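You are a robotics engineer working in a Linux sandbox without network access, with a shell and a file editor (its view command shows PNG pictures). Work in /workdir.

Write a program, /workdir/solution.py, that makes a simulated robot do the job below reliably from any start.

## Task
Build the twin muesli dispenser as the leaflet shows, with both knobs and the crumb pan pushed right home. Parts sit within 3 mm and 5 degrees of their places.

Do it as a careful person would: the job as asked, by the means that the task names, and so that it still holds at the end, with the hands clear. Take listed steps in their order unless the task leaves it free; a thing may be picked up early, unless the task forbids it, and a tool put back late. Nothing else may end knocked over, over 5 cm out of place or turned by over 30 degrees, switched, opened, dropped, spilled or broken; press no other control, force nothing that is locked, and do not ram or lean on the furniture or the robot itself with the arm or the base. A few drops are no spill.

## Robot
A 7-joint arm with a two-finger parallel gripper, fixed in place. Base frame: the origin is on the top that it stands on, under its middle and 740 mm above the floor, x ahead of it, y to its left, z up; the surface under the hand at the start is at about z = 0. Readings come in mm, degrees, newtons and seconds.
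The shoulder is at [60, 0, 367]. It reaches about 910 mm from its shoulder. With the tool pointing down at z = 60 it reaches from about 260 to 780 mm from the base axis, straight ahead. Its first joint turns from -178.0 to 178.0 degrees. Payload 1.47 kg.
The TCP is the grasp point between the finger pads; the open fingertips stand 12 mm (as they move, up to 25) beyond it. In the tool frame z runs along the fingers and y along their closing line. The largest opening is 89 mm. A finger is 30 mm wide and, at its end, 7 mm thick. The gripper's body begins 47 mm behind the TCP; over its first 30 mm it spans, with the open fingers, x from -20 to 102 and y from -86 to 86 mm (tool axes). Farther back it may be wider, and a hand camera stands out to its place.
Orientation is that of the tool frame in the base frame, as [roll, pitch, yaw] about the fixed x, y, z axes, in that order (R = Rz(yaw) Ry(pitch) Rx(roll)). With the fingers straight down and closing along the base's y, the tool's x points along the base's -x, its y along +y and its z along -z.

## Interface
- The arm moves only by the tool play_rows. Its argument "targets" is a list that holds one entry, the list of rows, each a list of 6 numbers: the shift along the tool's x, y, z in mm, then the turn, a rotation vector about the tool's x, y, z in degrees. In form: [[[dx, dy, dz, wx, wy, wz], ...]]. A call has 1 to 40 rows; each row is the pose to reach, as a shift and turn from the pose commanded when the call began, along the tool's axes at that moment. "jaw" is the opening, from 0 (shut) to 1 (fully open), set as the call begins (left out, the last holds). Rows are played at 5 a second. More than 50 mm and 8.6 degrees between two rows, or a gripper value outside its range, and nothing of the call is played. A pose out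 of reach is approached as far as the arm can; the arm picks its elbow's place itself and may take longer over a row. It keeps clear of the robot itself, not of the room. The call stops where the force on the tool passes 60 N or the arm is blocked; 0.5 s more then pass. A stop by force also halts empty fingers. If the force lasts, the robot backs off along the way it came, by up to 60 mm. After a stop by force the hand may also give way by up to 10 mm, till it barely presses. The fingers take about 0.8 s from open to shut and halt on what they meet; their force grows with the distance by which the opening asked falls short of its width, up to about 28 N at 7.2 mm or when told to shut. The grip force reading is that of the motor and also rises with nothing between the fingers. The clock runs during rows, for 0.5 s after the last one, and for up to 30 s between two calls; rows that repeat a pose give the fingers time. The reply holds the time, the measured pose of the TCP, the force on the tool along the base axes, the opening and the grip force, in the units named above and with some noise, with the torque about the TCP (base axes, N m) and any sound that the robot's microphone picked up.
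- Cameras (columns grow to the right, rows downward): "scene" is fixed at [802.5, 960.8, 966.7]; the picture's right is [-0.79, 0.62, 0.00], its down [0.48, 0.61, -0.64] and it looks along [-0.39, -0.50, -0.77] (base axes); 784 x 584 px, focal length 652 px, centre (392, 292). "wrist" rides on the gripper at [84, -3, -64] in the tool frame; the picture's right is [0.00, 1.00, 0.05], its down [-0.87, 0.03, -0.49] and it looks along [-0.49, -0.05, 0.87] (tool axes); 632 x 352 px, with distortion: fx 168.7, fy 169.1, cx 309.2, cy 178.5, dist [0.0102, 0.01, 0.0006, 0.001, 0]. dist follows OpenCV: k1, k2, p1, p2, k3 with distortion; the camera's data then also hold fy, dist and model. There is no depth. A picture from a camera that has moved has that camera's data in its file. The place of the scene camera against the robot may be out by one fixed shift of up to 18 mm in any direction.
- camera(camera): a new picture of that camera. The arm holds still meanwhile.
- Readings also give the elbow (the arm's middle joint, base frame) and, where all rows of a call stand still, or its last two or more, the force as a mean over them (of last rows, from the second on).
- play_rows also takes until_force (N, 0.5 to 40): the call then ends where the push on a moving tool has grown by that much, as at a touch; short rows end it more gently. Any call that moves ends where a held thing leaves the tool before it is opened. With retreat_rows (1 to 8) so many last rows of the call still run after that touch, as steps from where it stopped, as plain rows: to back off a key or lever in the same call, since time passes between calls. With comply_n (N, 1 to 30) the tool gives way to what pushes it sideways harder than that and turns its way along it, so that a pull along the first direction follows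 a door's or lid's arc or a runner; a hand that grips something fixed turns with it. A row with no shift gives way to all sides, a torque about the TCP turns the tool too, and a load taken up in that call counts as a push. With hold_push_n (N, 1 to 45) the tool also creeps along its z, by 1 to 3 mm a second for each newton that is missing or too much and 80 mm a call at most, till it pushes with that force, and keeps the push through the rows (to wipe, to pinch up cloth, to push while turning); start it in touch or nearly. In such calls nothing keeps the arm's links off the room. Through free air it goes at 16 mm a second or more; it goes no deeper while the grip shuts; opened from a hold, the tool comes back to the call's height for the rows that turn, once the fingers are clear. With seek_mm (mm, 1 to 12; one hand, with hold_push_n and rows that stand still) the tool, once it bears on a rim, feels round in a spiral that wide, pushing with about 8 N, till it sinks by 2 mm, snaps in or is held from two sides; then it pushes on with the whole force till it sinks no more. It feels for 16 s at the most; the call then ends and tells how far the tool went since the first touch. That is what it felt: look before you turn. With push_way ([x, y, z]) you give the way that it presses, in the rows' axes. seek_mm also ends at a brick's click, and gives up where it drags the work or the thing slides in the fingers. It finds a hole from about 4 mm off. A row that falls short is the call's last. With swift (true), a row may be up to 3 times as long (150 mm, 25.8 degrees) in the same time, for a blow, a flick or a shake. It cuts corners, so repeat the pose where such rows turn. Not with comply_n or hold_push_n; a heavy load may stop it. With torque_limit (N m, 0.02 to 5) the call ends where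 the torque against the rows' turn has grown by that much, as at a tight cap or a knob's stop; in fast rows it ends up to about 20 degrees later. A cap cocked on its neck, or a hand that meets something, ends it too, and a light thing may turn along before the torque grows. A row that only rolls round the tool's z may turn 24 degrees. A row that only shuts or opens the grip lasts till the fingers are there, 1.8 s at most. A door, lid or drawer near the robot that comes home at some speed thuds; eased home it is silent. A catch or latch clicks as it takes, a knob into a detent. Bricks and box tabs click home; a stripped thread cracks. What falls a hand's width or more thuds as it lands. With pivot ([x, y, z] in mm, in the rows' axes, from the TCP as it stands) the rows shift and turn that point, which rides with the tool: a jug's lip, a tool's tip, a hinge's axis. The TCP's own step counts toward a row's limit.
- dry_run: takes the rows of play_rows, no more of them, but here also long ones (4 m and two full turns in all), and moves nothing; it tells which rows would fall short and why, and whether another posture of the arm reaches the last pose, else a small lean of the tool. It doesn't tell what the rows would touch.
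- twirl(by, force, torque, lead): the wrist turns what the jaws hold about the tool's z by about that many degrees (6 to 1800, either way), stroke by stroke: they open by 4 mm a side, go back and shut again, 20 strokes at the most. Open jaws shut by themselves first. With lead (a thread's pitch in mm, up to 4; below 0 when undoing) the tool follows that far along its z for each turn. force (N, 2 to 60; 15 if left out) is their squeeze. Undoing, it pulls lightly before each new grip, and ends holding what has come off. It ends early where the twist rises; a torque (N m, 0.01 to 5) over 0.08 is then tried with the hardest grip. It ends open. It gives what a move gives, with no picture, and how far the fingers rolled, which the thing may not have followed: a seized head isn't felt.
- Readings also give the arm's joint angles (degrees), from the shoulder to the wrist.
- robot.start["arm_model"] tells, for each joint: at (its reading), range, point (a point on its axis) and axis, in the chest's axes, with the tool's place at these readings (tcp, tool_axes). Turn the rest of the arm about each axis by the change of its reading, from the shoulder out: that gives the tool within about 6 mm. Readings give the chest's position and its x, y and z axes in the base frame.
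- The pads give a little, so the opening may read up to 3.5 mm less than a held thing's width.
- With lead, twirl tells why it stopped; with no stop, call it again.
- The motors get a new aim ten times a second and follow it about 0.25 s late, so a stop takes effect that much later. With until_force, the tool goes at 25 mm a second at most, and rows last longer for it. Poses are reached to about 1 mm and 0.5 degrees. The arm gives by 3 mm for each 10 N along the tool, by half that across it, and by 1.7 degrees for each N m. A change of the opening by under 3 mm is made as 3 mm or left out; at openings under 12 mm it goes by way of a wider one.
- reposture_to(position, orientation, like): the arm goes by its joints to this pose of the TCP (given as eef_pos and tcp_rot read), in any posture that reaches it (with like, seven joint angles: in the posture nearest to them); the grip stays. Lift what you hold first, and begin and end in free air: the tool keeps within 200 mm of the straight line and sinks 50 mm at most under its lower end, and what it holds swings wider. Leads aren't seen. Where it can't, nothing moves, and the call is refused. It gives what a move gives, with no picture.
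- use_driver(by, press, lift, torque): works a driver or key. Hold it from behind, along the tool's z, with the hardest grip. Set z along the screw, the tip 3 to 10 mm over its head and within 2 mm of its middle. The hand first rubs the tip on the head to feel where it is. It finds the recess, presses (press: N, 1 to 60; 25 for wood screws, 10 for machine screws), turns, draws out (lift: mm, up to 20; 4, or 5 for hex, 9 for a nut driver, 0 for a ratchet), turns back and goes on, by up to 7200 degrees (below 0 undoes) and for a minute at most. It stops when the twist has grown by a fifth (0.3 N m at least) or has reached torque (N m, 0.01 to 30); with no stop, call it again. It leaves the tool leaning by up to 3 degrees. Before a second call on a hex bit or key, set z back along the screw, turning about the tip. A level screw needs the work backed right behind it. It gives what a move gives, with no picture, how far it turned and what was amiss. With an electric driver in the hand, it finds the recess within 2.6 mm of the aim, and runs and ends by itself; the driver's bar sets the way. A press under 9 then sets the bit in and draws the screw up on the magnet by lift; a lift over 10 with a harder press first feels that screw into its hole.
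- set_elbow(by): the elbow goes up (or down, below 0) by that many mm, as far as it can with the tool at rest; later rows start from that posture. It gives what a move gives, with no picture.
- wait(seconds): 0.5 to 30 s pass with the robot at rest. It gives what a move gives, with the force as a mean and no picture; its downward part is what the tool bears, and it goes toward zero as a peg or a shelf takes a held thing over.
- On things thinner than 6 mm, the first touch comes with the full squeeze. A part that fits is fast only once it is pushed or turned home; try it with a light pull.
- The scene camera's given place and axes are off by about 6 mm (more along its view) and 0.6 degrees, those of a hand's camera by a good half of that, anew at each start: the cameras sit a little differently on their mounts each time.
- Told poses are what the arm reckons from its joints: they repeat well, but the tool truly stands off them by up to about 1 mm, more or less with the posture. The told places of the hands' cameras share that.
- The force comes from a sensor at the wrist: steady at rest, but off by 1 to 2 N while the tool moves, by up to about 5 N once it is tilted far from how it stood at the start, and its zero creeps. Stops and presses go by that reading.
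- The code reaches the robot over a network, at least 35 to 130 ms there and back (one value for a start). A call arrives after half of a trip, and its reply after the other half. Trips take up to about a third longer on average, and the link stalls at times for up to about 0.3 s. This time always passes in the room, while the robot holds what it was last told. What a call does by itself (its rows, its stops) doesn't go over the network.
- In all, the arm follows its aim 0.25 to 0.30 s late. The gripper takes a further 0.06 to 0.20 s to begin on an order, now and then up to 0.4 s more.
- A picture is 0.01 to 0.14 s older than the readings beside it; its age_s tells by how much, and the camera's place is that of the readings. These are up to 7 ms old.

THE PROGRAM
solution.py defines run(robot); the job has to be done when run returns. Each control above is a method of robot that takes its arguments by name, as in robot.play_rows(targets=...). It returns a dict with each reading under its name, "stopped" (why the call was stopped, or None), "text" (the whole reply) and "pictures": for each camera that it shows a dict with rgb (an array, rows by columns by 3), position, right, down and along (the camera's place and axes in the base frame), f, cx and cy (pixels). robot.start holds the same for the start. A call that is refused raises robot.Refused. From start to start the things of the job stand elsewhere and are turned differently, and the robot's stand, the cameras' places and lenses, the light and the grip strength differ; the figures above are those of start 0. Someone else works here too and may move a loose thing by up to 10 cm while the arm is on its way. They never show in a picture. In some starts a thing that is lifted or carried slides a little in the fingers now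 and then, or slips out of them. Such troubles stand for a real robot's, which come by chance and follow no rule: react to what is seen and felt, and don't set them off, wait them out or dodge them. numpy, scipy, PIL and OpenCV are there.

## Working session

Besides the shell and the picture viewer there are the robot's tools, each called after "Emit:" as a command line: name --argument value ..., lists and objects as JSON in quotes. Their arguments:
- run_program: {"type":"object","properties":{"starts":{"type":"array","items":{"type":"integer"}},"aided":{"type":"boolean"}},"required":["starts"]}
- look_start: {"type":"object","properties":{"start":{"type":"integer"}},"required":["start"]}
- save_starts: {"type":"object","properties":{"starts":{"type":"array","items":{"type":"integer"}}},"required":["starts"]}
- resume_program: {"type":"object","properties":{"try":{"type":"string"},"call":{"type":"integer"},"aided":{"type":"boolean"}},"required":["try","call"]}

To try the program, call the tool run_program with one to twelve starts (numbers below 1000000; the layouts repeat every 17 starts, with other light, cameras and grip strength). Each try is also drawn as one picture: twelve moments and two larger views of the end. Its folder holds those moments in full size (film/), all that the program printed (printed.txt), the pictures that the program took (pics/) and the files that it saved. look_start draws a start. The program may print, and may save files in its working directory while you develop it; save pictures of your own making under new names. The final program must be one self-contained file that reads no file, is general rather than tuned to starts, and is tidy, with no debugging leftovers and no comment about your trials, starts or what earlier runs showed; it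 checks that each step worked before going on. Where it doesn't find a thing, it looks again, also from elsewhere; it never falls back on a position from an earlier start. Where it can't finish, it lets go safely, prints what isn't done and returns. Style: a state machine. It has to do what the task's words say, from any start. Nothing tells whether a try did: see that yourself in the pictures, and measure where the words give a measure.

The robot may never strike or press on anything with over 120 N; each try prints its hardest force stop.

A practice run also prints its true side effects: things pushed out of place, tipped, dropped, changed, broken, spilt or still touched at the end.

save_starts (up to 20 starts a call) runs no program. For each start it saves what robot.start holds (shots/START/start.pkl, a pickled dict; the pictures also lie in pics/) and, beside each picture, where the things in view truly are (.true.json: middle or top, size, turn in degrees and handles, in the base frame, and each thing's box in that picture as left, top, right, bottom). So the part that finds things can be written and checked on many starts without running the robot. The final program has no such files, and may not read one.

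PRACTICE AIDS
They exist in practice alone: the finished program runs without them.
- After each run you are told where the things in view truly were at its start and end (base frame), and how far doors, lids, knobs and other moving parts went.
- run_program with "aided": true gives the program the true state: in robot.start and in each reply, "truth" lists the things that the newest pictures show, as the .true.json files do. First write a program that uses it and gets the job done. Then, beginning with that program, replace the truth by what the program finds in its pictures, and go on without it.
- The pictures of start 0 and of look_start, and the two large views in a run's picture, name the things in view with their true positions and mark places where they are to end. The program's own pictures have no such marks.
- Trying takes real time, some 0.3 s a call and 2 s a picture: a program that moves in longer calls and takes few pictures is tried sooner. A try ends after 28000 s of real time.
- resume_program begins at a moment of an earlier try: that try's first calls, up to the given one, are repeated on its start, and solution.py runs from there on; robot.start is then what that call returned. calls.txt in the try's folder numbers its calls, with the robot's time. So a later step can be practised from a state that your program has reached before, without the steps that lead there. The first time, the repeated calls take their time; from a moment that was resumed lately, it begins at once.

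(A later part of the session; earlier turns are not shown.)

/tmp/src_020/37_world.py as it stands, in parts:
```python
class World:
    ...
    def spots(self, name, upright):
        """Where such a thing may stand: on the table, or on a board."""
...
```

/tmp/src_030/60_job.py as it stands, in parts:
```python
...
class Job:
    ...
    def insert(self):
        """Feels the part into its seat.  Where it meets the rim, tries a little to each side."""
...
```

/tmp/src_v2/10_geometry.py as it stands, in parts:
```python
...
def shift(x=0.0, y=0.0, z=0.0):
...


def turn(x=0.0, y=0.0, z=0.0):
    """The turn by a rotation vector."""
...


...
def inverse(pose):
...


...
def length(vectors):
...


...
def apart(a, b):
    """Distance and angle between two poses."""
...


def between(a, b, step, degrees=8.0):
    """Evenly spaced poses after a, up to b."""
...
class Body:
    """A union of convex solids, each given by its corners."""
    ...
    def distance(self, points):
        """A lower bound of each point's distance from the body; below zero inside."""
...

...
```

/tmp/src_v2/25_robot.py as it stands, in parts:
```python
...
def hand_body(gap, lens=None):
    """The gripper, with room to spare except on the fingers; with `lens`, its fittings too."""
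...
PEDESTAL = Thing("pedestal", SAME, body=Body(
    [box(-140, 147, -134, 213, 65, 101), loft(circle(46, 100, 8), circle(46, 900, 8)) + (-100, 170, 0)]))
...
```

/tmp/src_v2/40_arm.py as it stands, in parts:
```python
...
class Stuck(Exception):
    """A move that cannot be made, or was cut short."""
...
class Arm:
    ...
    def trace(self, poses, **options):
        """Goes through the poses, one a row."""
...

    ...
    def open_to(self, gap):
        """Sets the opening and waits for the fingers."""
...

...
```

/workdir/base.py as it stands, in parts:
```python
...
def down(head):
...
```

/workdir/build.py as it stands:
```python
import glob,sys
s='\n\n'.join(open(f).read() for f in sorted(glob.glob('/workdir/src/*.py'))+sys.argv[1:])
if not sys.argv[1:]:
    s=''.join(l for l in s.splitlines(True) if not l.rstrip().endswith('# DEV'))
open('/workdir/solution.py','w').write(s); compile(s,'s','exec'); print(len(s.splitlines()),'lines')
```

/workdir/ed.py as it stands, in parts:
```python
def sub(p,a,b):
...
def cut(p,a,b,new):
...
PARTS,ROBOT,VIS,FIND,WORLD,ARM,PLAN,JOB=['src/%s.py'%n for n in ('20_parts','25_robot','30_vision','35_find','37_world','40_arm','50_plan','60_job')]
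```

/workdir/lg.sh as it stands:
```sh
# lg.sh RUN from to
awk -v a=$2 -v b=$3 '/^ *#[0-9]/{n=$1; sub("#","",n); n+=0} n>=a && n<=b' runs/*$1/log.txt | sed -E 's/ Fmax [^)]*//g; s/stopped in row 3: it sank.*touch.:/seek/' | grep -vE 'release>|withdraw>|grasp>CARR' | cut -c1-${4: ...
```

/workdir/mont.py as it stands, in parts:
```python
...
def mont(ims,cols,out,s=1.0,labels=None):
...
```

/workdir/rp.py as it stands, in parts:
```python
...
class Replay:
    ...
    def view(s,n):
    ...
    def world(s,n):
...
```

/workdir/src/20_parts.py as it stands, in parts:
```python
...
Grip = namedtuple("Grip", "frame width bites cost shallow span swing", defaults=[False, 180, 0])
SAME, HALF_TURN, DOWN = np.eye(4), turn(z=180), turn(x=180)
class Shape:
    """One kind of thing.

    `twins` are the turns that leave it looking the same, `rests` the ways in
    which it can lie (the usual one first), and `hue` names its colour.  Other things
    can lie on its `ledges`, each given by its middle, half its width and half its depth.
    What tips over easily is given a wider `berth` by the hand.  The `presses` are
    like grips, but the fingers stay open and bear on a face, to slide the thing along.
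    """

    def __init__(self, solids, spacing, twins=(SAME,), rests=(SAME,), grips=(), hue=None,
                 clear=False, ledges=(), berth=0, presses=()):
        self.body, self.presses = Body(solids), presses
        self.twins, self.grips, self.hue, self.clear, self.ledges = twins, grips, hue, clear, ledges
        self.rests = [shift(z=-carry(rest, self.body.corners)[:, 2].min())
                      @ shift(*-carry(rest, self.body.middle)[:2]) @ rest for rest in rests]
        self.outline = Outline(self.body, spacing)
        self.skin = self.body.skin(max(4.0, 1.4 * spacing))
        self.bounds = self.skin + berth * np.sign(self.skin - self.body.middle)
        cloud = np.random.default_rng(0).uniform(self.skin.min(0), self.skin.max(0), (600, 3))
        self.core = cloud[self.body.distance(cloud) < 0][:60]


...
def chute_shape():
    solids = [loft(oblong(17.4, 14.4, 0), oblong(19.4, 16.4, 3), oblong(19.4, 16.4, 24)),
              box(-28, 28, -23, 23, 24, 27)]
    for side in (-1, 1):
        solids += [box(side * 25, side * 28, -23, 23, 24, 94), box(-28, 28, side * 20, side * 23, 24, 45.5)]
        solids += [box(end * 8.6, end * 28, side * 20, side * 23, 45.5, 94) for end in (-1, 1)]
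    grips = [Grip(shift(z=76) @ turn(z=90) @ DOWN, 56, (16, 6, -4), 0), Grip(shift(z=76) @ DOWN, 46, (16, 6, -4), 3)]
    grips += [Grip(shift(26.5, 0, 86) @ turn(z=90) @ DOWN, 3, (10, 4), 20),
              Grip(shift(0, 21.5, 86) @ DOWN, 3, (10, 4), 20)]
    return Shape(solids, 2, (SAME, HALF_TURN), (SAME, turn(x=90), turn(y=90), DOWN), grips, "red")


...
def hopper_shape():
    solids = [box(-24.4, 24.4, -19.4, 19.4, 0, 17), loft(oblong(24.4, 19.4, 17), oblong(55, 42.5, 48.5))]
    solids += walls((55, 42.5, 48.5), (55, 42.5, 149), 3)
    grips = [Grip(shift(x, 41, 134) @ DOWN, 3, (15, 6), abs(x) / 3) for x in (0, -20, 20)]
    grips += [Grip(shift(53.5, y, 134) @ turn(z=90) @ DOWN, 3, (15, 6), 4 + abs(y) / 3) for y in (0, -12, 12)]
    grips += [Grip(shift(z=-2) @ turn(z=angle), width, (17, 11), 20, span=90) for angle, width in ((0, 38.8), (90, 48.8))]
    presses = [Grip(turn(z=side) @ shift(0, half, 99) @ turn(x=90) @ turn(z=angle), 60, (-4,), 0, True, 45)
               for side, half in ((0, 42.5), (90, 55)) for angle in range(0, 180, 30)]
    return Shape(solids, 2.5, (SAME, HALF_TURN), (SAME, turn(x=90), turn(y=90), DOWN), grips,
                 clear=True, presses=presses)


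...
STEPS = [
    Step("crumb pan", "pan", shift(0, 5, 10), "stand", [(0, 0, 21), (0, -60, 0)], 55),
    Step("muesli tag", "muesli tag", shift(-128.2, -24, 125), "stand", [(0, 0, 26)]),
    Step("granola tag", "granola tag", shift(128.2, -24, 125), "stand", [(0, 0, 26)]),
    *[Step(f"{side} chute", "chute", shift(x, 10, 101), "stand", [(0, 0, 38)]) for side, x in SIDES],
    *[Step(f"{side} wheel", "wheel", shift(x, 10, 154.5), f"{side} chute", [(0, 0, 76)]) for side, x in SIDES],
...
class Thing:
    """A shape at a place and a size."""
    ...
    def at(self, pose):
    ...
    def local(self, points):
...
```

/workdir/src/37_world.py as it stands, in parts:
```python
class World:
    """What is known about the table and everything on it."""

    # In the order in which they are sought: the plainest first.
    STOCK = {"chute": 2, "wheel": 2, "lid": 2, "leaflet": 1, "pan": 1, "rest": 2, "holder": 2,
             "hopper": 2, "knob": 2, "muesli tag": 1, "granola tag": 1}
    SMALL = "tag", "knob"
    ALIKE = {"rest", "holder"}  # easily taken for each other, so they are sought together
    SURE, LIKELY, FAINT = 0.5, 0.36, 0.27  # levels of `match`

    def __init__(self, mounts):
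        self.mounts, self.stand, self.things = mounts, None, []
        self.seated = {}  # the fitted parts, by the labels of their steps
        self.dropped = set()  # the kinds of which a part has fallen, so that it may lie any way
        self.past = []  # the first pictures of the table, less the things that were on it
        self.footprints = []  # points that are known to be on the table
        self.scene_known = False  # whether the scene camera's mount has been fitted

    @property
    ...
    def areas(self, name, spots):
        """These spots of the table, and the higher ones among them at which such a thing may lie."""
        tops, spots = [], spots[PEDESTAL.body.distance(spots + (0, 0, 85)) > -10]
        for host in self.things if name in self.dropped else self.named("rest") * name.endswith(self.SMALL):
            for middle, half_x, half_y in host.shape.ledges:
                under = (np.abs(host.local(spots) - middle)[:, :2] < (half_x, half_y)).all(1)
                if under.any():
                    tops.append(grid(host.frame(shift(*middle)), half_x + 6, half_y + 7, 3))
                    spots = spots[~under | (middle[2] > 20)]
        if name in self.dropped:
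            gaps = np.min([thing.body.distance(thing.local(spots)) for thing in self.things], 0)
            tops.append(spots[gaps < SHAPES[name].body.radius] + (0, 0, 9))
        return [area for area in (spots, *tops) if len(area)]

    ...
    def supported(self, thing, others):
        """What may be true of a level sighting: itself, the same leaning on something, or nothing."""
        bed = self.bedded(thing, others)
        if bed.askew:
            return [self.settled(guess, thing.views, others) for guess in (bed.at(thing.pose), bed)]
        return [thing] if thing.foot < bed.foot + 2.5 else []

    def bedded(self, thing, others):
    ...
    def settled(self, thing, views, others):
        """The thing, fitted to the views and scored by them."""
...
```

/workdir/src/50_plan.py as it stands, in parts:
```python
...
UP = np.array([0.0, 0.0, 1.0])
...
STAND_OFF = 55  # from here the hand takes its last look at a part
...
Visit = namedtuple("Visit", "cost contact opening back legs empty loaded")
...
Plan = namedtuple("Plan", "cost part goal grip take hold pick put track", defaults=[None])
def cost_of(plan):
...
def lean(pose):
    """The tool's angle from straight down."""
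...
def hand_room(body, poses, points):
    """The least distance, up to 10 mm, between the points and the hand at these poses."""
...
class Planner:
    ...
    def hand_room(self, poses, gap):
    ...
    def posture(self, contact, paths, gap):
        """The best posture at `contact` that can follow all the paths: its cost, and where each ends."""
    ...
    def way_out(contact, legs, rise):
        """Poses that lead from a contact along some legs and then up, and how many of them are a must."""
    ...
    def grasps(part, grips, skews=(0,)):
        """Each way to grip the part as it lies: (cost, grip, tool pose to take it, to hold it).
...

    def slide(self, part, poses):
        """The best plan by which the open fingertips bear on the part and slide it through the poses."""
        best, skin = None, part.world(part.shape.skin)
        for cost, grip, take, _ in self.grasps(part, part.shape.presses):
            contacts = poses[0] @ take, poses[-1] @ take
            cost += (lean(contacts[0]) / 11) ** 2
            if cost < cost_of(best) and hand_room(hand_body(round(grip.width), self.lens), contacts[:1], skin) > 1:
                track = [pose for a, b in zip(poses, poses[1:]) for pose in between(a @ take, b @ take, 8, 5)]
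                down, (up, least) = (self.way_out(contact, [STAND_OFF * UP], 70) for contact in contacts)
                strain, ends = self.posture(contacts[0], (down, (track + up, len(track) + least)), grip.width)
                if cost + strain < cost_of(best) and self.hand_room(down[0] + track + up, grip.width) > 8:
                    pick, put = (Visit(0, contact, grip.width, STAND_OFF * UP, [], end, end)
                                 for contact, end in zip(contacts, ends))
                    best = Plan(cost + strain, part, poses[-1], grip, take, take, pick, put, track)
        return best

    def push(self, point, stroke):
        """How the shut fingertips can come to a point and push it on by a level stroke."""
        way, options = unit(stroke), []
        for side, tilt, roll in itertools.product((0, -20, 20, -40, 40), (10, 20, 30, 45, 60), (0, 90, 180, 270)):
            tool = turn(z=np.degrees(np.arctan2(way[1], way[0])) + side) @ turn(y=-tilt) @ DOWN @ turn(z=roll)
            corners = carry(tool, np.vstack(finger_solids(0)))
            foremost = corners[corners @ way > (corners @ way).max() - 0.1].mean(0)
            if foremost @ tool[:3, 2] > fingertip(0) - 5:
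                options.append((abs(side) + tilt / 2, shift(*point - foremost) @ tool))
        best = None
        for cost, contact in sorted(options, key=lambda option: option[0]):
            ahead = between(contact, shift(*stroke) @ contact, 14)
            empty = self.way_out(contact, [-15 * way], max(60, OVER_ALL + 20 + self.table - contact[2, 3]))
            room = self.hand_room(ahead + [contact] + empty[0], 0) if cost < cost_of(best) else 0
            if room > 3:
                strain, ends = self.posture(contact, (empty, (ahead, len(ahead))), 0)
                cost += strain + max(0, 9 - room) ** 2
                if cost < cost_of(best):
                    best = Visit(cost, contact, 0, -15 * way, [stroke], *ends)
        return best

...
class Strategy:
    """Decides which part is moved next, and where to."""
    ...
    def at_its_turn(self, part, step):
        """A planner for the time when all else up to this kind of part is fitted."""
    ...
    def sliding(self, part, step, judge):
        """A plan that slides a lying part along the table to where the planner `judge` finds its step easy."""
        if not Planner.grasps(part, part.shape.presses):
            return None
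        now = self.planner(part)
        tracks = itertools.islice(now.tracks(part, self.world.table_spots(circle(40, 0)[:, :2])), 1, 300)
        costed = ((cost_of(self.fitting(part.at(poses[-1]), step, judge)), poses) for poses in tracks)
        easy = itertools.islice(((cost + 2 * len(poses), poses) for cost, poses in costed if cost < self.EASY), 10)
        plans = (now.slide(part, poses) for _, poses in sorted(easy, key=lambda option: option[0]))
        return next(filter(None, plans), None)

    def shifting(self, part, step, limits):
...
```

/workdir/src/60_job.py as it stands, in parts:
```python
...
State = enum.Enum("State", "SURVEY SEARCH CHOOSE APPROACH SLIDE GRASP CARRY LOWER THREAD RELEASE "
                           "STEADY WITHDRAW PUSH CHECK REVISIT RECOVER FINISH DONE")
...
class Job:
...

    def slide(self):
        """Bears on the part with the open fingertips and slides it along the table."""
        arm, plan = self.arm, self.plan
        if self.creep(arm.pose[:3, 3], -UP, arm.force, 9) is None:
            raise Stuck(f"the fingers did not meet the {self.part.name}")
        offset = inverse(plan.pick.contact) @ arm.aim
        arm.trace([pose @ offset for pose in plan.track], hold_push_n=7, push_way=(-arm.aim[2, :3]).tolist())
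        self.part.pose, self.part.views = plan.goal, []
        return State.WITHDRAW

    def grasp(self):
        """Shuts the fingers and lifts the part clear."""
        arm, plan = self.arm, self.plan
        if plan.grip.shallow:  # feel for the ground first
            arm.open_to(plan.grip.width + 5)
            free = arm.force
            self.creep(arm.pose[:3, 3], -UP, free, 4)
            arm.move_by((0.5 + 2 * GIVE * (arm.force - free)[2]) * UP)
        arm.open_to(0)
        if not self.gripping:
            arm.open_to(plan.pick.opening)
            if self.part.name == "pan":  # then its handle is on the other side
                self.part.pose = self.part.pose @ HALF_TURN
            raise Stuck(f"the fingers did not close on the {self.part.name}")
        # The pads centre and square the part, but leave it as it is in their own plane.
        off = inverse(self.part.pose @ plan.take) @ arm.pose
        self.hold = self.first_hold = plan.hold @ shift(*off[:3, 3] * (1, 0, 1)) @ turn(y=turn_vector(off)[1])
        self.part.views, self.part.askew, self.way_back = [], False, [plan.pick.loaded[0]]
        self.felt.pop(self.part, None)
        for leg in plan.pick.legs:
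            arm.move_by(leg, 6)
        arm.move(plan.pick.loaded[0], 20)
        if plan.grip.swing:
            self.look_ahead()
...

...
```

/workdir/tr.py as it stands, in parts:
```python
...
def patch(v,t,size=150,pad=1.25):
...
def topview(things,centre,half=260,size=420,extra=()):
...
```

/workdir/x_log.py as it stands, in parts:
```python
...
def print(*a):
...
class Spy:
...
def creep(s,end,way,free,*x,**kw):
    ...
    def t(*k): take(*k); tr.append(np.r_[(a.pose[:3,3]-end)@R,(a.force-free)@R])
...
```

```bash
cd /workdir && cat x_log.py; for r in $(ls runs | grep -E "start(8|25|42|59|76|93|110|127|144|4|21|38|55|72|89|106|123|140|13|47|81|98|115|132|149|166|531|565|582)$"); do [ -f runs/$r/log.txt ] && echo $r $(grep -c ">SLIDE" runs/$r/log.txt); done | tr '\n' ';'
```

```text
# ---- DEV logging
import pickle,re,time
np.set_printoptions(precision=1,suppress=True,linewidth=200)
_print=print; _log=open('log.txt','w',buffering=1)
def print(*a):
    _print(*a,file=_log)
    if str(a[0])[:1] not in '# ' and 'dropped' not in a[0]: _print(*a)
LOG=dict(shots=[]); J=[None,'']
NAMES={'crumb pan':'pan','paddle wheel':'wheel','portion knob':'knob','hopper lid':'lid','dispenser stand':'stand','parts rest':'rest','hopper holder':'holder'}
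def six(T): return np.r_[T[:3,3],turn_vector(T)]
class Spy:
    def __init__(s,r): s.r=r; s.start=r.start; s.Refused=r.Refused; s.n=0
    def __getattr__(s,k):
        def f(**a):
            j=J[0]
            try: o=getattr(s.r,k)(**a); s.n+=1
            except s.Refused as e: print("    refused",k,e,j.arm.joints.round(),np.round(a.get("like",0))); raise
            if k=='camera':
                w=j.world; arm=j.arm
                LOG['shots'].append(dict(n=s.n,cam=a['camera'],state=J[1],pose=arm.pose,joints=arm.joints,gap=arm.gap,truth=o.get('truth'),hold=j.hold,step=j.step and j.step.label,
                    part=w.things.index(j.part) if j.part in w.things else None,things=[(t.name,t.pose,t.size) for t in w.things],mounts=dict(arm.mounts),seated={k:w.things.index(t) for k,t in w.seated.items()}))
            else:
                extra={x:o[x] for x in o if x not in ('stopped','text','clock','eef_pos','tcp_rot','force','wrist_torque','finger_gap','grip_force','joint angles','elbow','truth','pictures','chest position','chest axes') and 'mean' not in x and 'joints allow' not in x and 'stopped in' not in x and 'played' not in x and 'so far' not in x}
                if o['stopped'] or extra: print(f'    #{s.n} {k}',(o['stopped'] or '')[:70],extra or '','F',o.get('force'),o['joint angles'] if 'block' in (o['stopped'] or '') else '')
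            return o
        return f
NOTE=[]
def true_thing(t,size):
    n=NAMES.get(t['name'],t['name'])
    if n not in SHAPES: return None
    R=turn(z=t['yaw'])
    if n=='leaflet': size=t['size'][0]/443
    if n=='hopper' and t['tilt']>45:
        h=t['foot_top_z'][1]-t['foot_top_z'][0]; R=R@(turn(x=-90) if h<98*size else turn(y=90))
    if n=='holder' and t['tilt']>100: R=R@DOWN
    return Thing(n,shift(*t['centre'])@R@shift(*-SHAPES[n].body.middle*size),size)
def judge(w):
    T=[t for x in LOG['shots'][-40 if J[1]=='search' else -2:] for t in x['truth'] or [] if 'centre' in t]; o=[]
    for t in w.things:
        d=min([length(t.middle-x['centre']) for x in T if NAMES.get(x['name'],x['name'])==t.name]+[999])
        if d>4 and t.name not in('leaflet','holder') or t.score<.5 and t.shape.grips and J[1]=='search': o.append(f"{t.name}:{d:.0f}mm|{t.score*100:.0f}")
    return ' '.join(o)+f' missing {w.missing()}'
def f1(v): return ','.join(f'{round(float(x),1)+0:g}' if abs(x)<9.9 else f'{x:.0f}' for x in v)
def spy_state(name):
    f=getattr(Job,name)
    def g(s):
        J[:]=s,name; t=time.process_time(); a=s.arm; x=''; r=None
        try: r=f(s); return r
        finally:
            if name=='choose' and s.plan and r==State.APPROACH: x=f"== {s.step.label if s.step else 'park '+s.part.name} cost {s.plan.cost:.0f} w{s.plan.grip.width:.0f} lean {lean(s.plan.pick.contact):.0f},{lean(s.plan.put.contact):.0f}"
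            if name=='search' or name=='approach' and not r: x=judge(s.world)
            if name in('grasp','slide'): x=f"gap {a.gap}"+(f' F{a.force}' if name=='slide' else '')
            if name=='insert' and s.hold is not None: x=f"off {f1(((a.pose@inverse(s.hold))-s.goal)[:3,3]@s.world.stand.pose[:3,:3])}"
            print(f"#{a.robot.n} {name}>{r and r.name[:4]} {x} "+' '.join(NOTE)+(f" cpu{time.process_time()-t:.0f}" if time.process_time()-t>6 else '')); NOTE.clear()
            if name in('check','recover','survey','search'): LOG['start']=a.robot.start; pickle.dump(LOG,open('log.pkl','wb'))
    setattr(Job,name,g)
def spy_fit(name):
    f=getattr(World,name)
    def g(s,*a,**k):
        t=s.stand if 'stand' in name else a[0]; p=s.seat(a[1]) if 'seat' in name else t.pose; m=t.at(p).middle; r=f(s,*a,**k)
        R=J[0].arm.pose[:3,:3] if 'held' in name else s.stand.pose[:3,:3]
        if 'held' in name: t=t.at(s.seen)
        q=min((t.pose@w for w in t.shape.twins),key=lambda q:apart(p,q)[1])
        d=np.r_[(t.middle-m)@R,turn_vector(q@inverse(p))@R]
        NOTE.append(f"{name[7:] or t.name[:4]}[{f1(d[[0,2,4]] if 'held' in name else d if 'seat' in name else d[[0,1,5]])}|{float(r)*100:.0f}]"); return r
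    setattr(World,name,g)
for _s in ('follow','follow_held','follow_stand','follow_seated'): spy_fit(_s)
_creep=Job.creep
def creep(s,end,way,free,*x,**kw):
    a=s.arm; take=a.take; tr=[]; R=s.world.stand.pose[:3,:3]
    def t(*k): take(*k); tr.append(np.r_[(a.pose[:3,3]-end)@R,(a.force-free)@R])
    a.take=t; r='?'
    try: r=_creep(s,end,way,free,*x,**kw); return r
    finally:
        del a.take; LOG.setdefault('creeps',[]).append((a.robot.n,s.step and s.step.label,np.array(tr)))
        if tr: NOTE.append(f"creep({f1([r]) if isinstance(r,float) else r} Fmax {f1(abs(np.array(tr))[:,3:].max(0))})")
Job.creep=creep
for _s in State:
    if hasattr(Job,_s.name.lower()): spy_state(_s.name.lower())
def final(j):
    import resource
    T=j.arm.robot.r.camera(camera='scene').get('truth') or []; w=j.world; o=[]
    T=T+[t for x in LOG['shots'][-6:] for t in x['truth'] or []]
    st=[t for t in T if 'stand' in t['name']]
    if st:
        S=shift(*st[0]['centre']-w.stand.middle)@w.stand.pose
        for s in [s for s in STEPS if s.label in w.seated]:
            m=Thing(s.part,w.stand.at(S).frame(s.seat),w.stand.size).middle
            c=[t for t in T if NAMES.get(t['name'],t['name'])==s.part]
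            if not c: o.append(s.label+' unseen'); continue
            t=min(c,key=lambda t:length(m-t['centre'])); d=(t['centre']-m)@S[:3,:3]; a=(t['yaw']-st[0]['yaw']+90)%180-90; tl=(t['tilt']+45)%90-45
            if length(d)>2.4 or abs(a)>2 or abs(tl)>2: o.append(f"{s.label}[{f1(d)};{a:.0f},{tl:.0f}]")
    print('END',*o,'mem',resource.getrusage(resource.RUSAGE_SELF).ru_maxrss//1000)
_sway=World.sway
def sway(s,t,*a):
    r=_sway(s,t,*a); NOTE.append(f"sway {r:.1f}/{[x['tilt'] for x in LOG['shots'][-1]['truth'] or [] if x['name']==t.name]}"); return r
World.sway=sway
_centre=Job.centre
def centre(s,f):
    _centre(s,f); NOTE.append(f"centre({f1(np.array(s.walls)-np.mean(s.walls[:2]))})")
Job.centre=centre
_seek=Arm.seek
def seek(s,*a):
    p=s.pose; _seek(s,*a); NOTE.append(f"SEEK({f1((s.pose-p)[:3,3])})")
Arm.seek=seek
def run(robot):
    try: Job(Spy(robot)).run()
    finally:
        try: final(J[0])
        except Exception as e: print('judge failed',repr(e))
        LOG['start']=robot.start; pickle.dump(LOG,open('log.pkl','wb'))
021_start38 0;021_start42 0;021_start47 0;022_start38 0;024_start38 0;024_start42 0;024_start47 0;026_start42 0;034_start55 0;035_start59 0;036_start72 0;036_start76 0;036_start81 0;037_start76 0;038_start76 0;038_start98 0;039_start76 0;039_start89 0;039_start93 0;039_start98 0;040_start76 0;040_start93 0;041_start93 0;042_start110 0;043_start115 0;050_start132 0;051_start123 0;051_start144 0;051_start149 0;056_start531 0;056_start565 0;056_start582 0;
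```

```bash
cd /workdir && for r in $(ls runs); do [ -f runs/$r/log.txt ] && c=$(grep -c ">SLID" runs/$r/log.txt) && echo $r $c; done | tr '\n' ';'; echo; for r in 051_start144 042_start110 041_start93 040_start76 056_start565 056_start582 051_start149 043_start115; do echo == $r; grep -E "park hopper|slide>|hopper cost" runs/$r/log.txt | sed -E 's/ Fmax [^)]*//g' | cut -c1-140;  grep -A2 -E "slide>" runs/$r/log.txt | grep check; done
```

```text
041_start93 1;042_start110 2;051_start144 1;055_start136 1;056_start161 10;
== 051_start144
#148 choose>APPR == park hopper cost 2 w59 lean 15,15  cpu31
#166 slide>WITH gap 59.9 F[1.2 1.1 6.6] creep(-2.6)
#760 choose>APPR == left hopper cost 58 w3 lean 45,45 
#812 choose>APPR == right hopper cost 2 w3 lean 0,0 
#171 check>RECO  hopp[2.5,-3,-1.5|48]
== 042_start110
#156 choose>APPR == park hopper cost 10 w59 lean 30,30  cpu22
#174 slide>WITH gap 59.2 F[-0.2 -0.7  8.2] creep(-0.6)
#180 choose>APPR == park hopper cost 2 w59 lean 15,15  cpu16
#195 slide>WITH gap 59.2 F[0.6 0.9 6.3] creep(-1.9)
#765 choose>APPR == right hopper cost 2 w3 lean 0,0 
#809 choose>APPR == left hopper cost 55 w3 lean 45,45 
#179 check>RECO  hopp[-1,-0.5,-0.9|14] cpu7
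#200 check>RECO  hopp[-0.4,-3,-3.6|43]
== 041_start93
#837 choose>APPR == park hopper cost 6 w59 lean 15,15  cpu87
#857 slide>WITH gap 59.2 F[1.1 0.8 7.1] creep(-2.5)
#863 choose>APPR == left hopper cost 57 w3 lean 45,45 
#862 check>RECO  hopp[0.1,-2.4,-3.4|46] cpu7
== 040_start76
#133 choose>APPR == park hopper cost 80 w48 lean 15,0  cpu21
#185 choose>APPR == park hopper cost 71 w48 lean 60,30  cpu22
#201 choose>APPR == park hopper cost 75 w48 lean 60,30  cpu21
#776 choose>APPR == right hopper cost 2 w3 lean 0,0 
#814 choose>APPR == right hopper cost 51 w3 lean 45,45 
#851 choose>APPR == park hopper cost 152 w48 lean 60,30  cpu82
#868 choose>APPR == park hopper cost 189 w48 lean 60,30  cpu75
#911 choose>APPR == park hopper cost 188 w48 lean 61,30  cpu83
#965 choose>APPR == park hopper cost 151 w48 lean 60,30  cpu77
#970 choose>APPR == park hopper cost 79 w48 lean 30,60  cpu86
#985 choose>APPR == park hopper cost 79 w48 lean 45,45  cpu86
#1003 choose>APPR == park hopper cost 80 w48 lean 45,45  cpu88
#1021 choose>APPR == park hopper cost 82 w48 lean 30,60  cpu92
== 056_start565
#762 choose>APPR == left hopper cost 59 w3 lean 60,30 
#811 choose>APPR == right hopper cost 1 w3 lean 0,0 
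== 056_start582
#684 choose>APPR == right hopper cost 1 w3 lean 0,0 
#791 choose>APPR == left hopper cost 59 w3 lean 60,30 
== 051_start149
#176 choose>APPR == park hopper cost 27 w51 lean 15,15  cpu20
#657 choose>APPR == left hopper cost 48 w3 lean 45,45 
#728 choose>APPR == park hopper cost 35 w51 lean 15,15  cpu28
#776 choose>APPR == right hopper cost 59 w3 lean 60,30 
== 043_start115
#749 choose>APPR == left hopper cost 1 w3 lean 0,0 
#793 choose>APPR == right hopper cost 48 w3 lean 45,45 
```

```bash
cd /workdir && export OMP_NUM_THREADS=1 OPENBLAS_NUM_THREADS=1; cat > t.py <<'E'
from rp import *
ims=[]
for run,n in (('056_start161',904),('051_start144',None),('042_start110',None)):
    R=Replay(run)
    n=n or [k for k,x in R.shots.items() if x['state']=='approach' and x['things'][x['part']][0]=='hopper'][0]
    w,p=R.world(n); ims.append(topview(w.things,p.middle,330,500))
    v=R.view([k for k,x in R.shots.items() if x['cam']=='scene' and k>=n][0]); ims.append(patch(v,p,500,2.5))
mont(ims,2,'v/a.png')
E
python3 t.py
```

```text
(no output)
```

View /workdir/v/a.png

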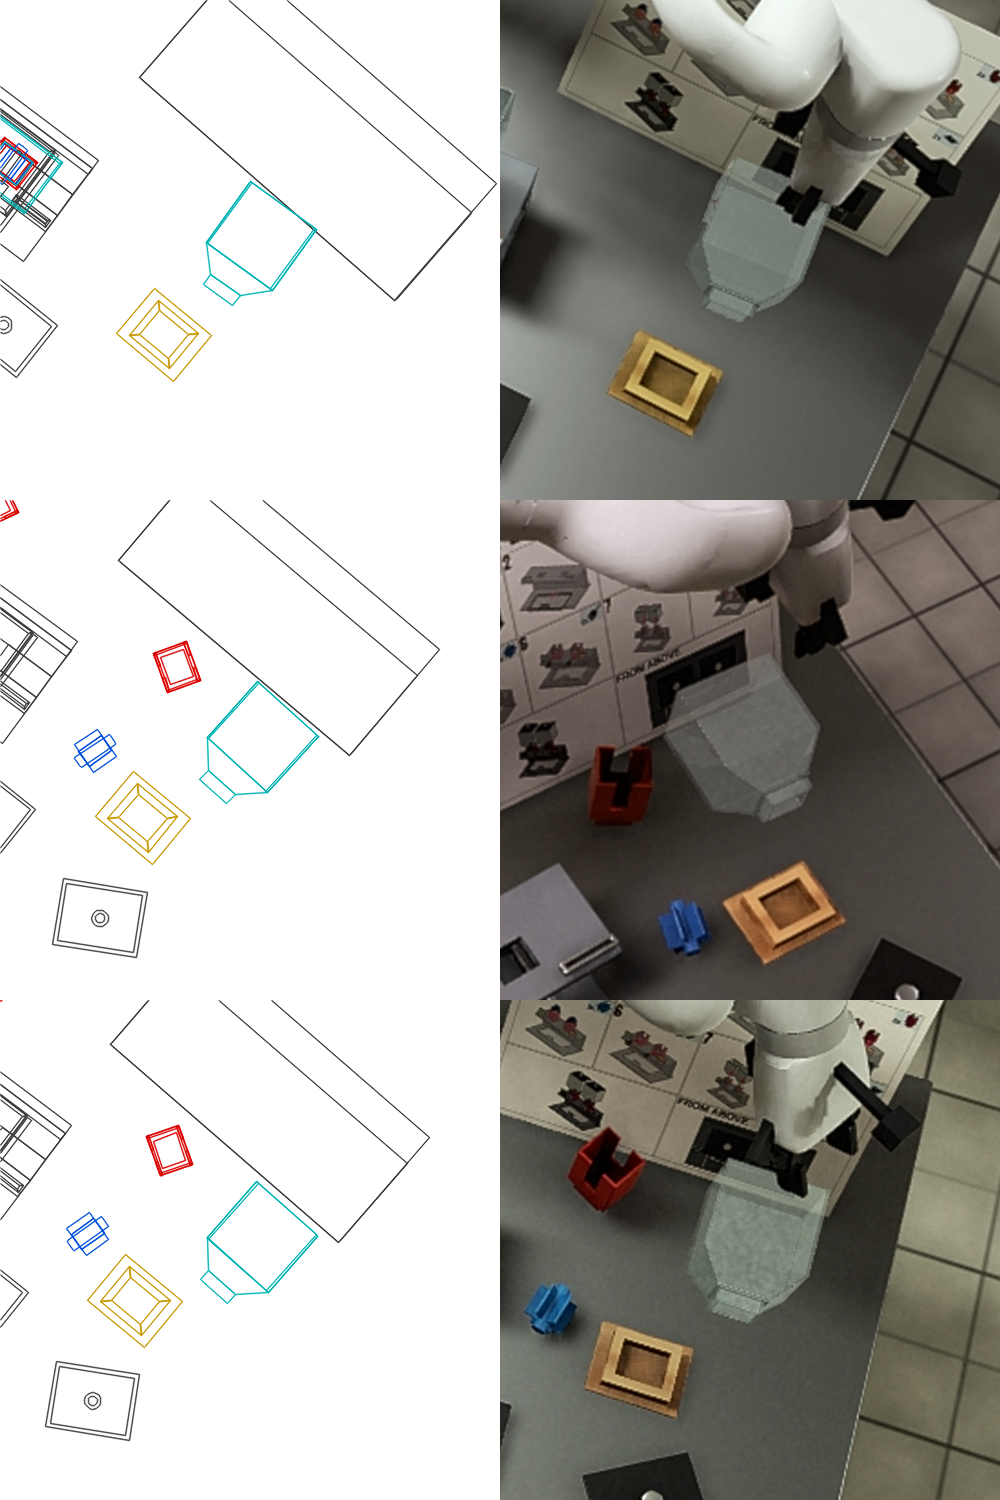

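```bash
cd /workdir && cp -r src /tmp/src_v3pre && cat > /tmp/e.py <<'E'
import sys; sys.path.insert(0,'/workdir')
from ed import *
sub(PARTS,'''    What tips over easily is given a wider `berth` by the hand.  The `presses` are
    like grips, but the fingers stay open and bear on a face, to slide the thing along.
''','''    What tips over easily is given a wider `berth` by the hand.  It can be slid along the
    table in the grips called `drags`, and by `presses`, where the open fingers bear on a face.
''')
sub(PARTS,'''ledges=(), berth=0, presses=()):
        self.body, self.presses = Body(solids), presses
''','''ledges=(), berth=0, drags=(), presses=()):
        self.body, self.drags, self.presses = Body(solids), drags, presses
''')
sub(PARTS,'''    grips += [Grip(shift(z=-2) @ turn(z=angle), width, (17, 11), 20, span=90) for angle, width in ((0, 38.8), (90, 48.8))]
''','''    spout = [Grip(shift(z=-2) @ turn(z=side), width, (17, 11), 20, span=90) for side, width in ((0, 38.8), (90, 48.8))]
''')
sub(PARTS,'''turn(y=90), DOWN), grips,
                 clear=True, presses=presses)''','''turn(y=90), DOWN), grips + spout,
                 clear=True, drags=spout, presses=presses)''')
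cut(PLAN,'    def slide(self, part, poses):','    def push(self, point, stroke):','''    def slide(self, part, poses, grips):
        """The best plan that slides the part through the poses with one of the grips."""
        best, skin = None, part.world(part.shape.skin)
        for cost, grip, take, _ in self.grasps(part, grips):
            contacts, opening = (poses[0] @ take, poses[-1] @ take), grip.width + (0 if grip.shallow else 20)
            down, (up, least) = (self.way_out(contact, [STAND_OFF * UP], 100) for contact in contacts)
            cost, hand = cost + (lean(contacts[0]) / 11) ** 2, hand_body(round(opening), self.lens)
            if cost < cost_of(best) and hand_room(hand, [contacts[0], *down[0]], skin) > 1:
                track = [pose for a, b in zip(poses, poses[1:]) for pose in between(a @ take, b @ take, 8, 5)]
                strain, ends = self.posture(contacts[0], (down, (track + up, len(track) + least)), opening)
                if cost + strain < cost_of(best) and self.hand_room(down[0] + track + up, opening) > 7:
                    pick, put = (Visit(0, contact, opening, STAND_OFF * UP, [], end, end)
                                 for contact, end in zip(contacts, ends))
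                    best = Plan(cost + strain, part, poses[-1], grip, take, take, pick, put, track)
        return best

''')
sub(PLAN,'''        plans = (now.slide(part, poses) for _, poses in sorted(easy, key=lambda option: option[0]))
        return next(filter(None, plans), None)
''','''        options = itertools.product((part.shape.drags, part.shape.presses), sorted(easy, key=lambda track: track[0]))
        return next(filter(None, (now.slide(part, poses, grips) for grips, (_, poses) in options)), None)
''')
cut(JOB,'    def slide(self):','    def grasp(self):','''    def slide(self):
        """Slides the part along the table, in the grip or under the open fingertips."""
        arm, plan = self.arm, self.plan
        if plan.grip.shallow:
            met = self.creep(arm.pose[:3, 3], -UP, arm.force, 9) is not None
            options = {"hold_push_n": 7, "push_way": (-arm.aim[2, :3]).tolist()}
        else:
            arm.open_to(0)
            met, options = self.gripping, {"until_force": 8}
        if not met:
            arm.open_to(plan.pick.opening)
            raise Stuck(f"the fingers did not meet the {self.part.name}")
        offset = inverse(plan.pick.contact) @ arm.aim
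        with contextlib.suppress(Stuck):  # the check tells how far it has come
            arm.trace([pose @ offset for pose in plan.track], **options)
        arm.open_to(plan.put.opening)
        self.part.pose, self.part.views = plan.goal, []
        return State.WITHDRAW

''')
sub(WORLD,'''        tops, spots = [], spots[PEDESTAL.body.distance(spots + (0, 0, 85)) > -10]
''','''        tops, spots = [], spots[(PEDESTAL.body.distance(spots + (0, 0, 85)) > -10) & (length(spots) < self.REACH)]
''')
sub(WORLD,'''  # levels of `match`
''','''  # levels of `match`
    REACH = 1000  # mm from the robot's base, beyond which nothing is sought
''')
sub(WORLD,'''        return [thing] if thing.foot < bed.foot + 2.5 else []
''','''        return [thing, *self.propped(thing, others)] if thing.foot < bed.foot + 2.5 else []

    def propped(self, thing, others):
        """Sightings of a lying hopper with its mouth raised, if there is something beside the mouth to bear it."""
        if thing.name != "hopper" or abs(thing.pose[2, 2]) > 0.5:
            return []
        mouth = thing.world(thing.shape.skin[thing.shape.skin[:, 2] > 140])
        if all(other.body.distance(other.local(mouth)).min() > 12 for other in others):
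            return []
        edge, axis = shift(*thing.world((0, 0, 48.5))[:2], thing.foot), np.cross(thing.pose[:3, 2], (0, 0, 1))
        poses = [edge @ turn(*axis * angle) @ inverse(edge) @ thing.pose for angle in (6, 13, 20)]
        return [self.settled(Thing(thing.name, pose, thing.size, askew=True), thing.views, others) for pose in poses]
''')
E
python3 /tmp/e.py && cat ed.py && python3 build.py x_log.py && export OMP_NUM_THREADS=1 OPENBLAS_NUM_THREADS=1
(timeout 500 python3 t_lean.py 056_start565 056_start161 042_start110 > a.txt 2>&1 &  timeout 500 python3 t_lean.py 056_start582 056_start531 041_start93 > b.txt 2>&1; wait); cat a.txt b.txt
```

```text
def sub(p,a,b):
    s=open(p).read(); assert s.count(a)>=1,(p,a); open(p,'w').write(s.replace(a,b))
def cut(p,a,b,new):
    s=open(p).read(); i=s.index(a); j=s.index(b,i+1) if b else len(s); open(p,'w').write(s[:i]+new+s[j:])
PARTS,ROBOT,VIS,FIND,WORLD,ARM,PLAN,JOB=['src/%s.py'%n for n in ('20_parts','25_robot','30_vision','35_find','37_world','40_arm','50_plan','60_job')]
2623 lines
056_start565 [([400.0, 18.0, 36.0], -98.0, 83), ([185.0, 693.0, 64.0], 178.0, 0)]
   [186. 692.  62.] off 2.3 score 0.49 askew False up [0. 0. 1.] foot 0.1 ['w', 's', 'w', 'w', 'w', 'w']
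   [401.  17.  36.] off 1.6 score 0.35 askew True up [-0.    0.99  0.12] foot 1.4 ['s', 'w', 'w', 'w', 'w', 'w']
t 44
056_start161 [([144.0, -306.0, 65.0], -44.0, 0), ([618.0, 484.0, 40.0], -142.0, 74)]
   [ 146. -304.   65.] off 2.5 score 0.53 askew False up [0. 0. 1.] foot -0.1 ['s', 'w', 'w', 'w', 'w', 'w']
   [617. 484.  40.] off 0.6 score 0.46 askew True up [-0.01  0.96  0.29] foot -0.0 ['s', 'w', 'w', 'w', 'w', 'w']
t 43
042_start110 [([144.0, -305.0, 65.0], -44.0, 0), ([640.0, 504.0, 34.0], -131.0, 90)]
   [640. 503.  33.] off 1.6 score 0.43 askew False up [0. 1. 0.] foot 0.1 ['s', 'w', 'w', 'w', 'w', 'w']
   [ 145. -305.   64.] off 1.3 score 0.4 askew False up [0. 0. 1.] foot -0.1 ['s', 'w', 'w', 'w', 'w', 'w']
t 44
056_start582 [([390.0, 19.0, 36.0], -95.0, 83), ([184.0, 693.0, 64.0], 178.0, 0)]
   [185. 693.  63.] off 1.7 score 0.52 askew False up [0. 0. 1.] foot 0.1 ['s', 'w', 'w', 'w', 'w', 'w']
   [391.  19.  35.] off 1.3 score 0.35 askew True up [-0.    0.99  0.12] foot -0.1 ['s', 'w', 'w', 'w', 'w', 'w']
t 42
056_start531 [([407.0, 39.0, 39.0], -84.0, 87), ([184.0, 693.0, 64.0], 178.0, 0)]
   [186. 692.  63.] off 2.8 score 0.47 askew False up [0. 0. 1.] foot 0.1 ['s', 'w', 'w', 'w', 'w', 'w']
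   [408.  39.  39.] off 1.0 score 0.39 askew True up [0.09 1.   0.05] foot 0.9 ['s', 'w', 'w', 'w', 'w', 'w']
t 45
041_start93 [([144.0, -306.0, 65.0], -44.0, 0), ([625.0, 510.0, 34.0], -124.0, 90), ([657.0, 508.0, 34.0], -67.0, 90), ([401.0, 42.0, 314.0], -126.0, 0), ([386.0, 53.0, 314.0], -122.0, 0), ([386.0, 52.0, 269.0], -122.0, 0), ([385.0, 53.0, 243.0], -122.0, 0)]
Traceback (most recent call last):
  File "/workdir/t_lean.py", line 13, in <module>
    F=w.find('hopper',V,spots,w.things,2)
  File "/workdir/src/37_world.py", line 222, in find
    found = self.sift(found + self.sightings(model, rest, spots, views, others, 4 + 3 * count), others, count)
                              ~~~~~~~~~~~~~~^^^^^^^^^^^^^^^^^^^^^^^^^^^^^^^^^^^^^^^^^^^^^^^^^^
  File "/workdir/src/37_world.py", line 138, in sightings
    for guess in guesses(model, turns, area, views, others, count)]
                 ~~~~~~~^^^^^^^^^^^^^^^^^^^^^^^^^^^^^^^^^^^^^^^^^^
  File "/workdir/src/35_find.py", line 116, in guesses
    used = (worth > 0) & (worth >= np.sort(worth, 0)[-4:][0])
                                   ~~~~~~~~~~~~~~~~~~~~~~^^^
IndexError: index 0 is out of bounds for axis 0 with size 0
```

```bash
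cd /workdir && export OMP_NUM_THREADS=1 OPENBLAS_NUM_THREADS=1; cat > t_drag.py <<'E'
from rp import *
ims=[]
for a in sys.argv[2:]:
    run,_,n=a.partition(':')
    R=Replay(run)
    n=min(k for k,x in R.shots.items() if k>=int(n or 0) and x['state']=='approach' and x['things'][x['part']][0]=='hopper')
    w,p=R.world(n); w.footprints=[t.world(t.body.corners) for t in R.world(min(k for k,x in R.shots.items() if x['state']=='approach'))[0].things]
    s=Strategy(R.arm,w); step=[x for x in STEPS if x.part=='hopper' and x.label not in w.seated][0]; t0=time.time()
    plan=s.sliding(p,step,s.at_its_turn(p,step))
    print(run,n,plan and (round(plan.cost),round(plan.grip.width),plan.grip.shallow,round(lean(plan.pick.contact)),np.round(apart(p.pose,plan.goal)),len(plan.track)),'t',round(time.time()-t0),flush=True)
    if plan: ims.append(topview(w.things,p.middle,330,400,[p.at(plan.goal)]+[Thing('hand',c,body=hand_body(round(plan.pick.opening),R.arm.lens)) for c in (plan.pick.contact,plan.put.contact)]))
mont(ims,3,sys.argv[1])
E
(timeout 560 python3 t_drag.py v/a.png 056_start161:851 051_start144 051_start149 > a.txt 2>&1 &  timeout 560 python3 t_drag.py v/b.png 056_start161:904 042_start110 040_start76 > b.txt 2>&1; wait); cat a.txt b.txt; python3 mont.py v/c.png 1 1 v/a.png v/b.png
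```

```text
056_start161 854 (6, 59, True, 18, array([57., 75.]), 20) t 17
051_start144 151 (2, 59, True, 15, array([19., 60.]), 15) t 36
051_start149 179 None t 59
056_start161 904 (0, 59, True, 0, array([82., 60.]), 15) t 118
042_start110 159 (10, 59, True, 30, array([84., 60.]), 17) t 24
040_start76 137 (10, 59, True, 30, array([85., 60.]), 18) t 25
```

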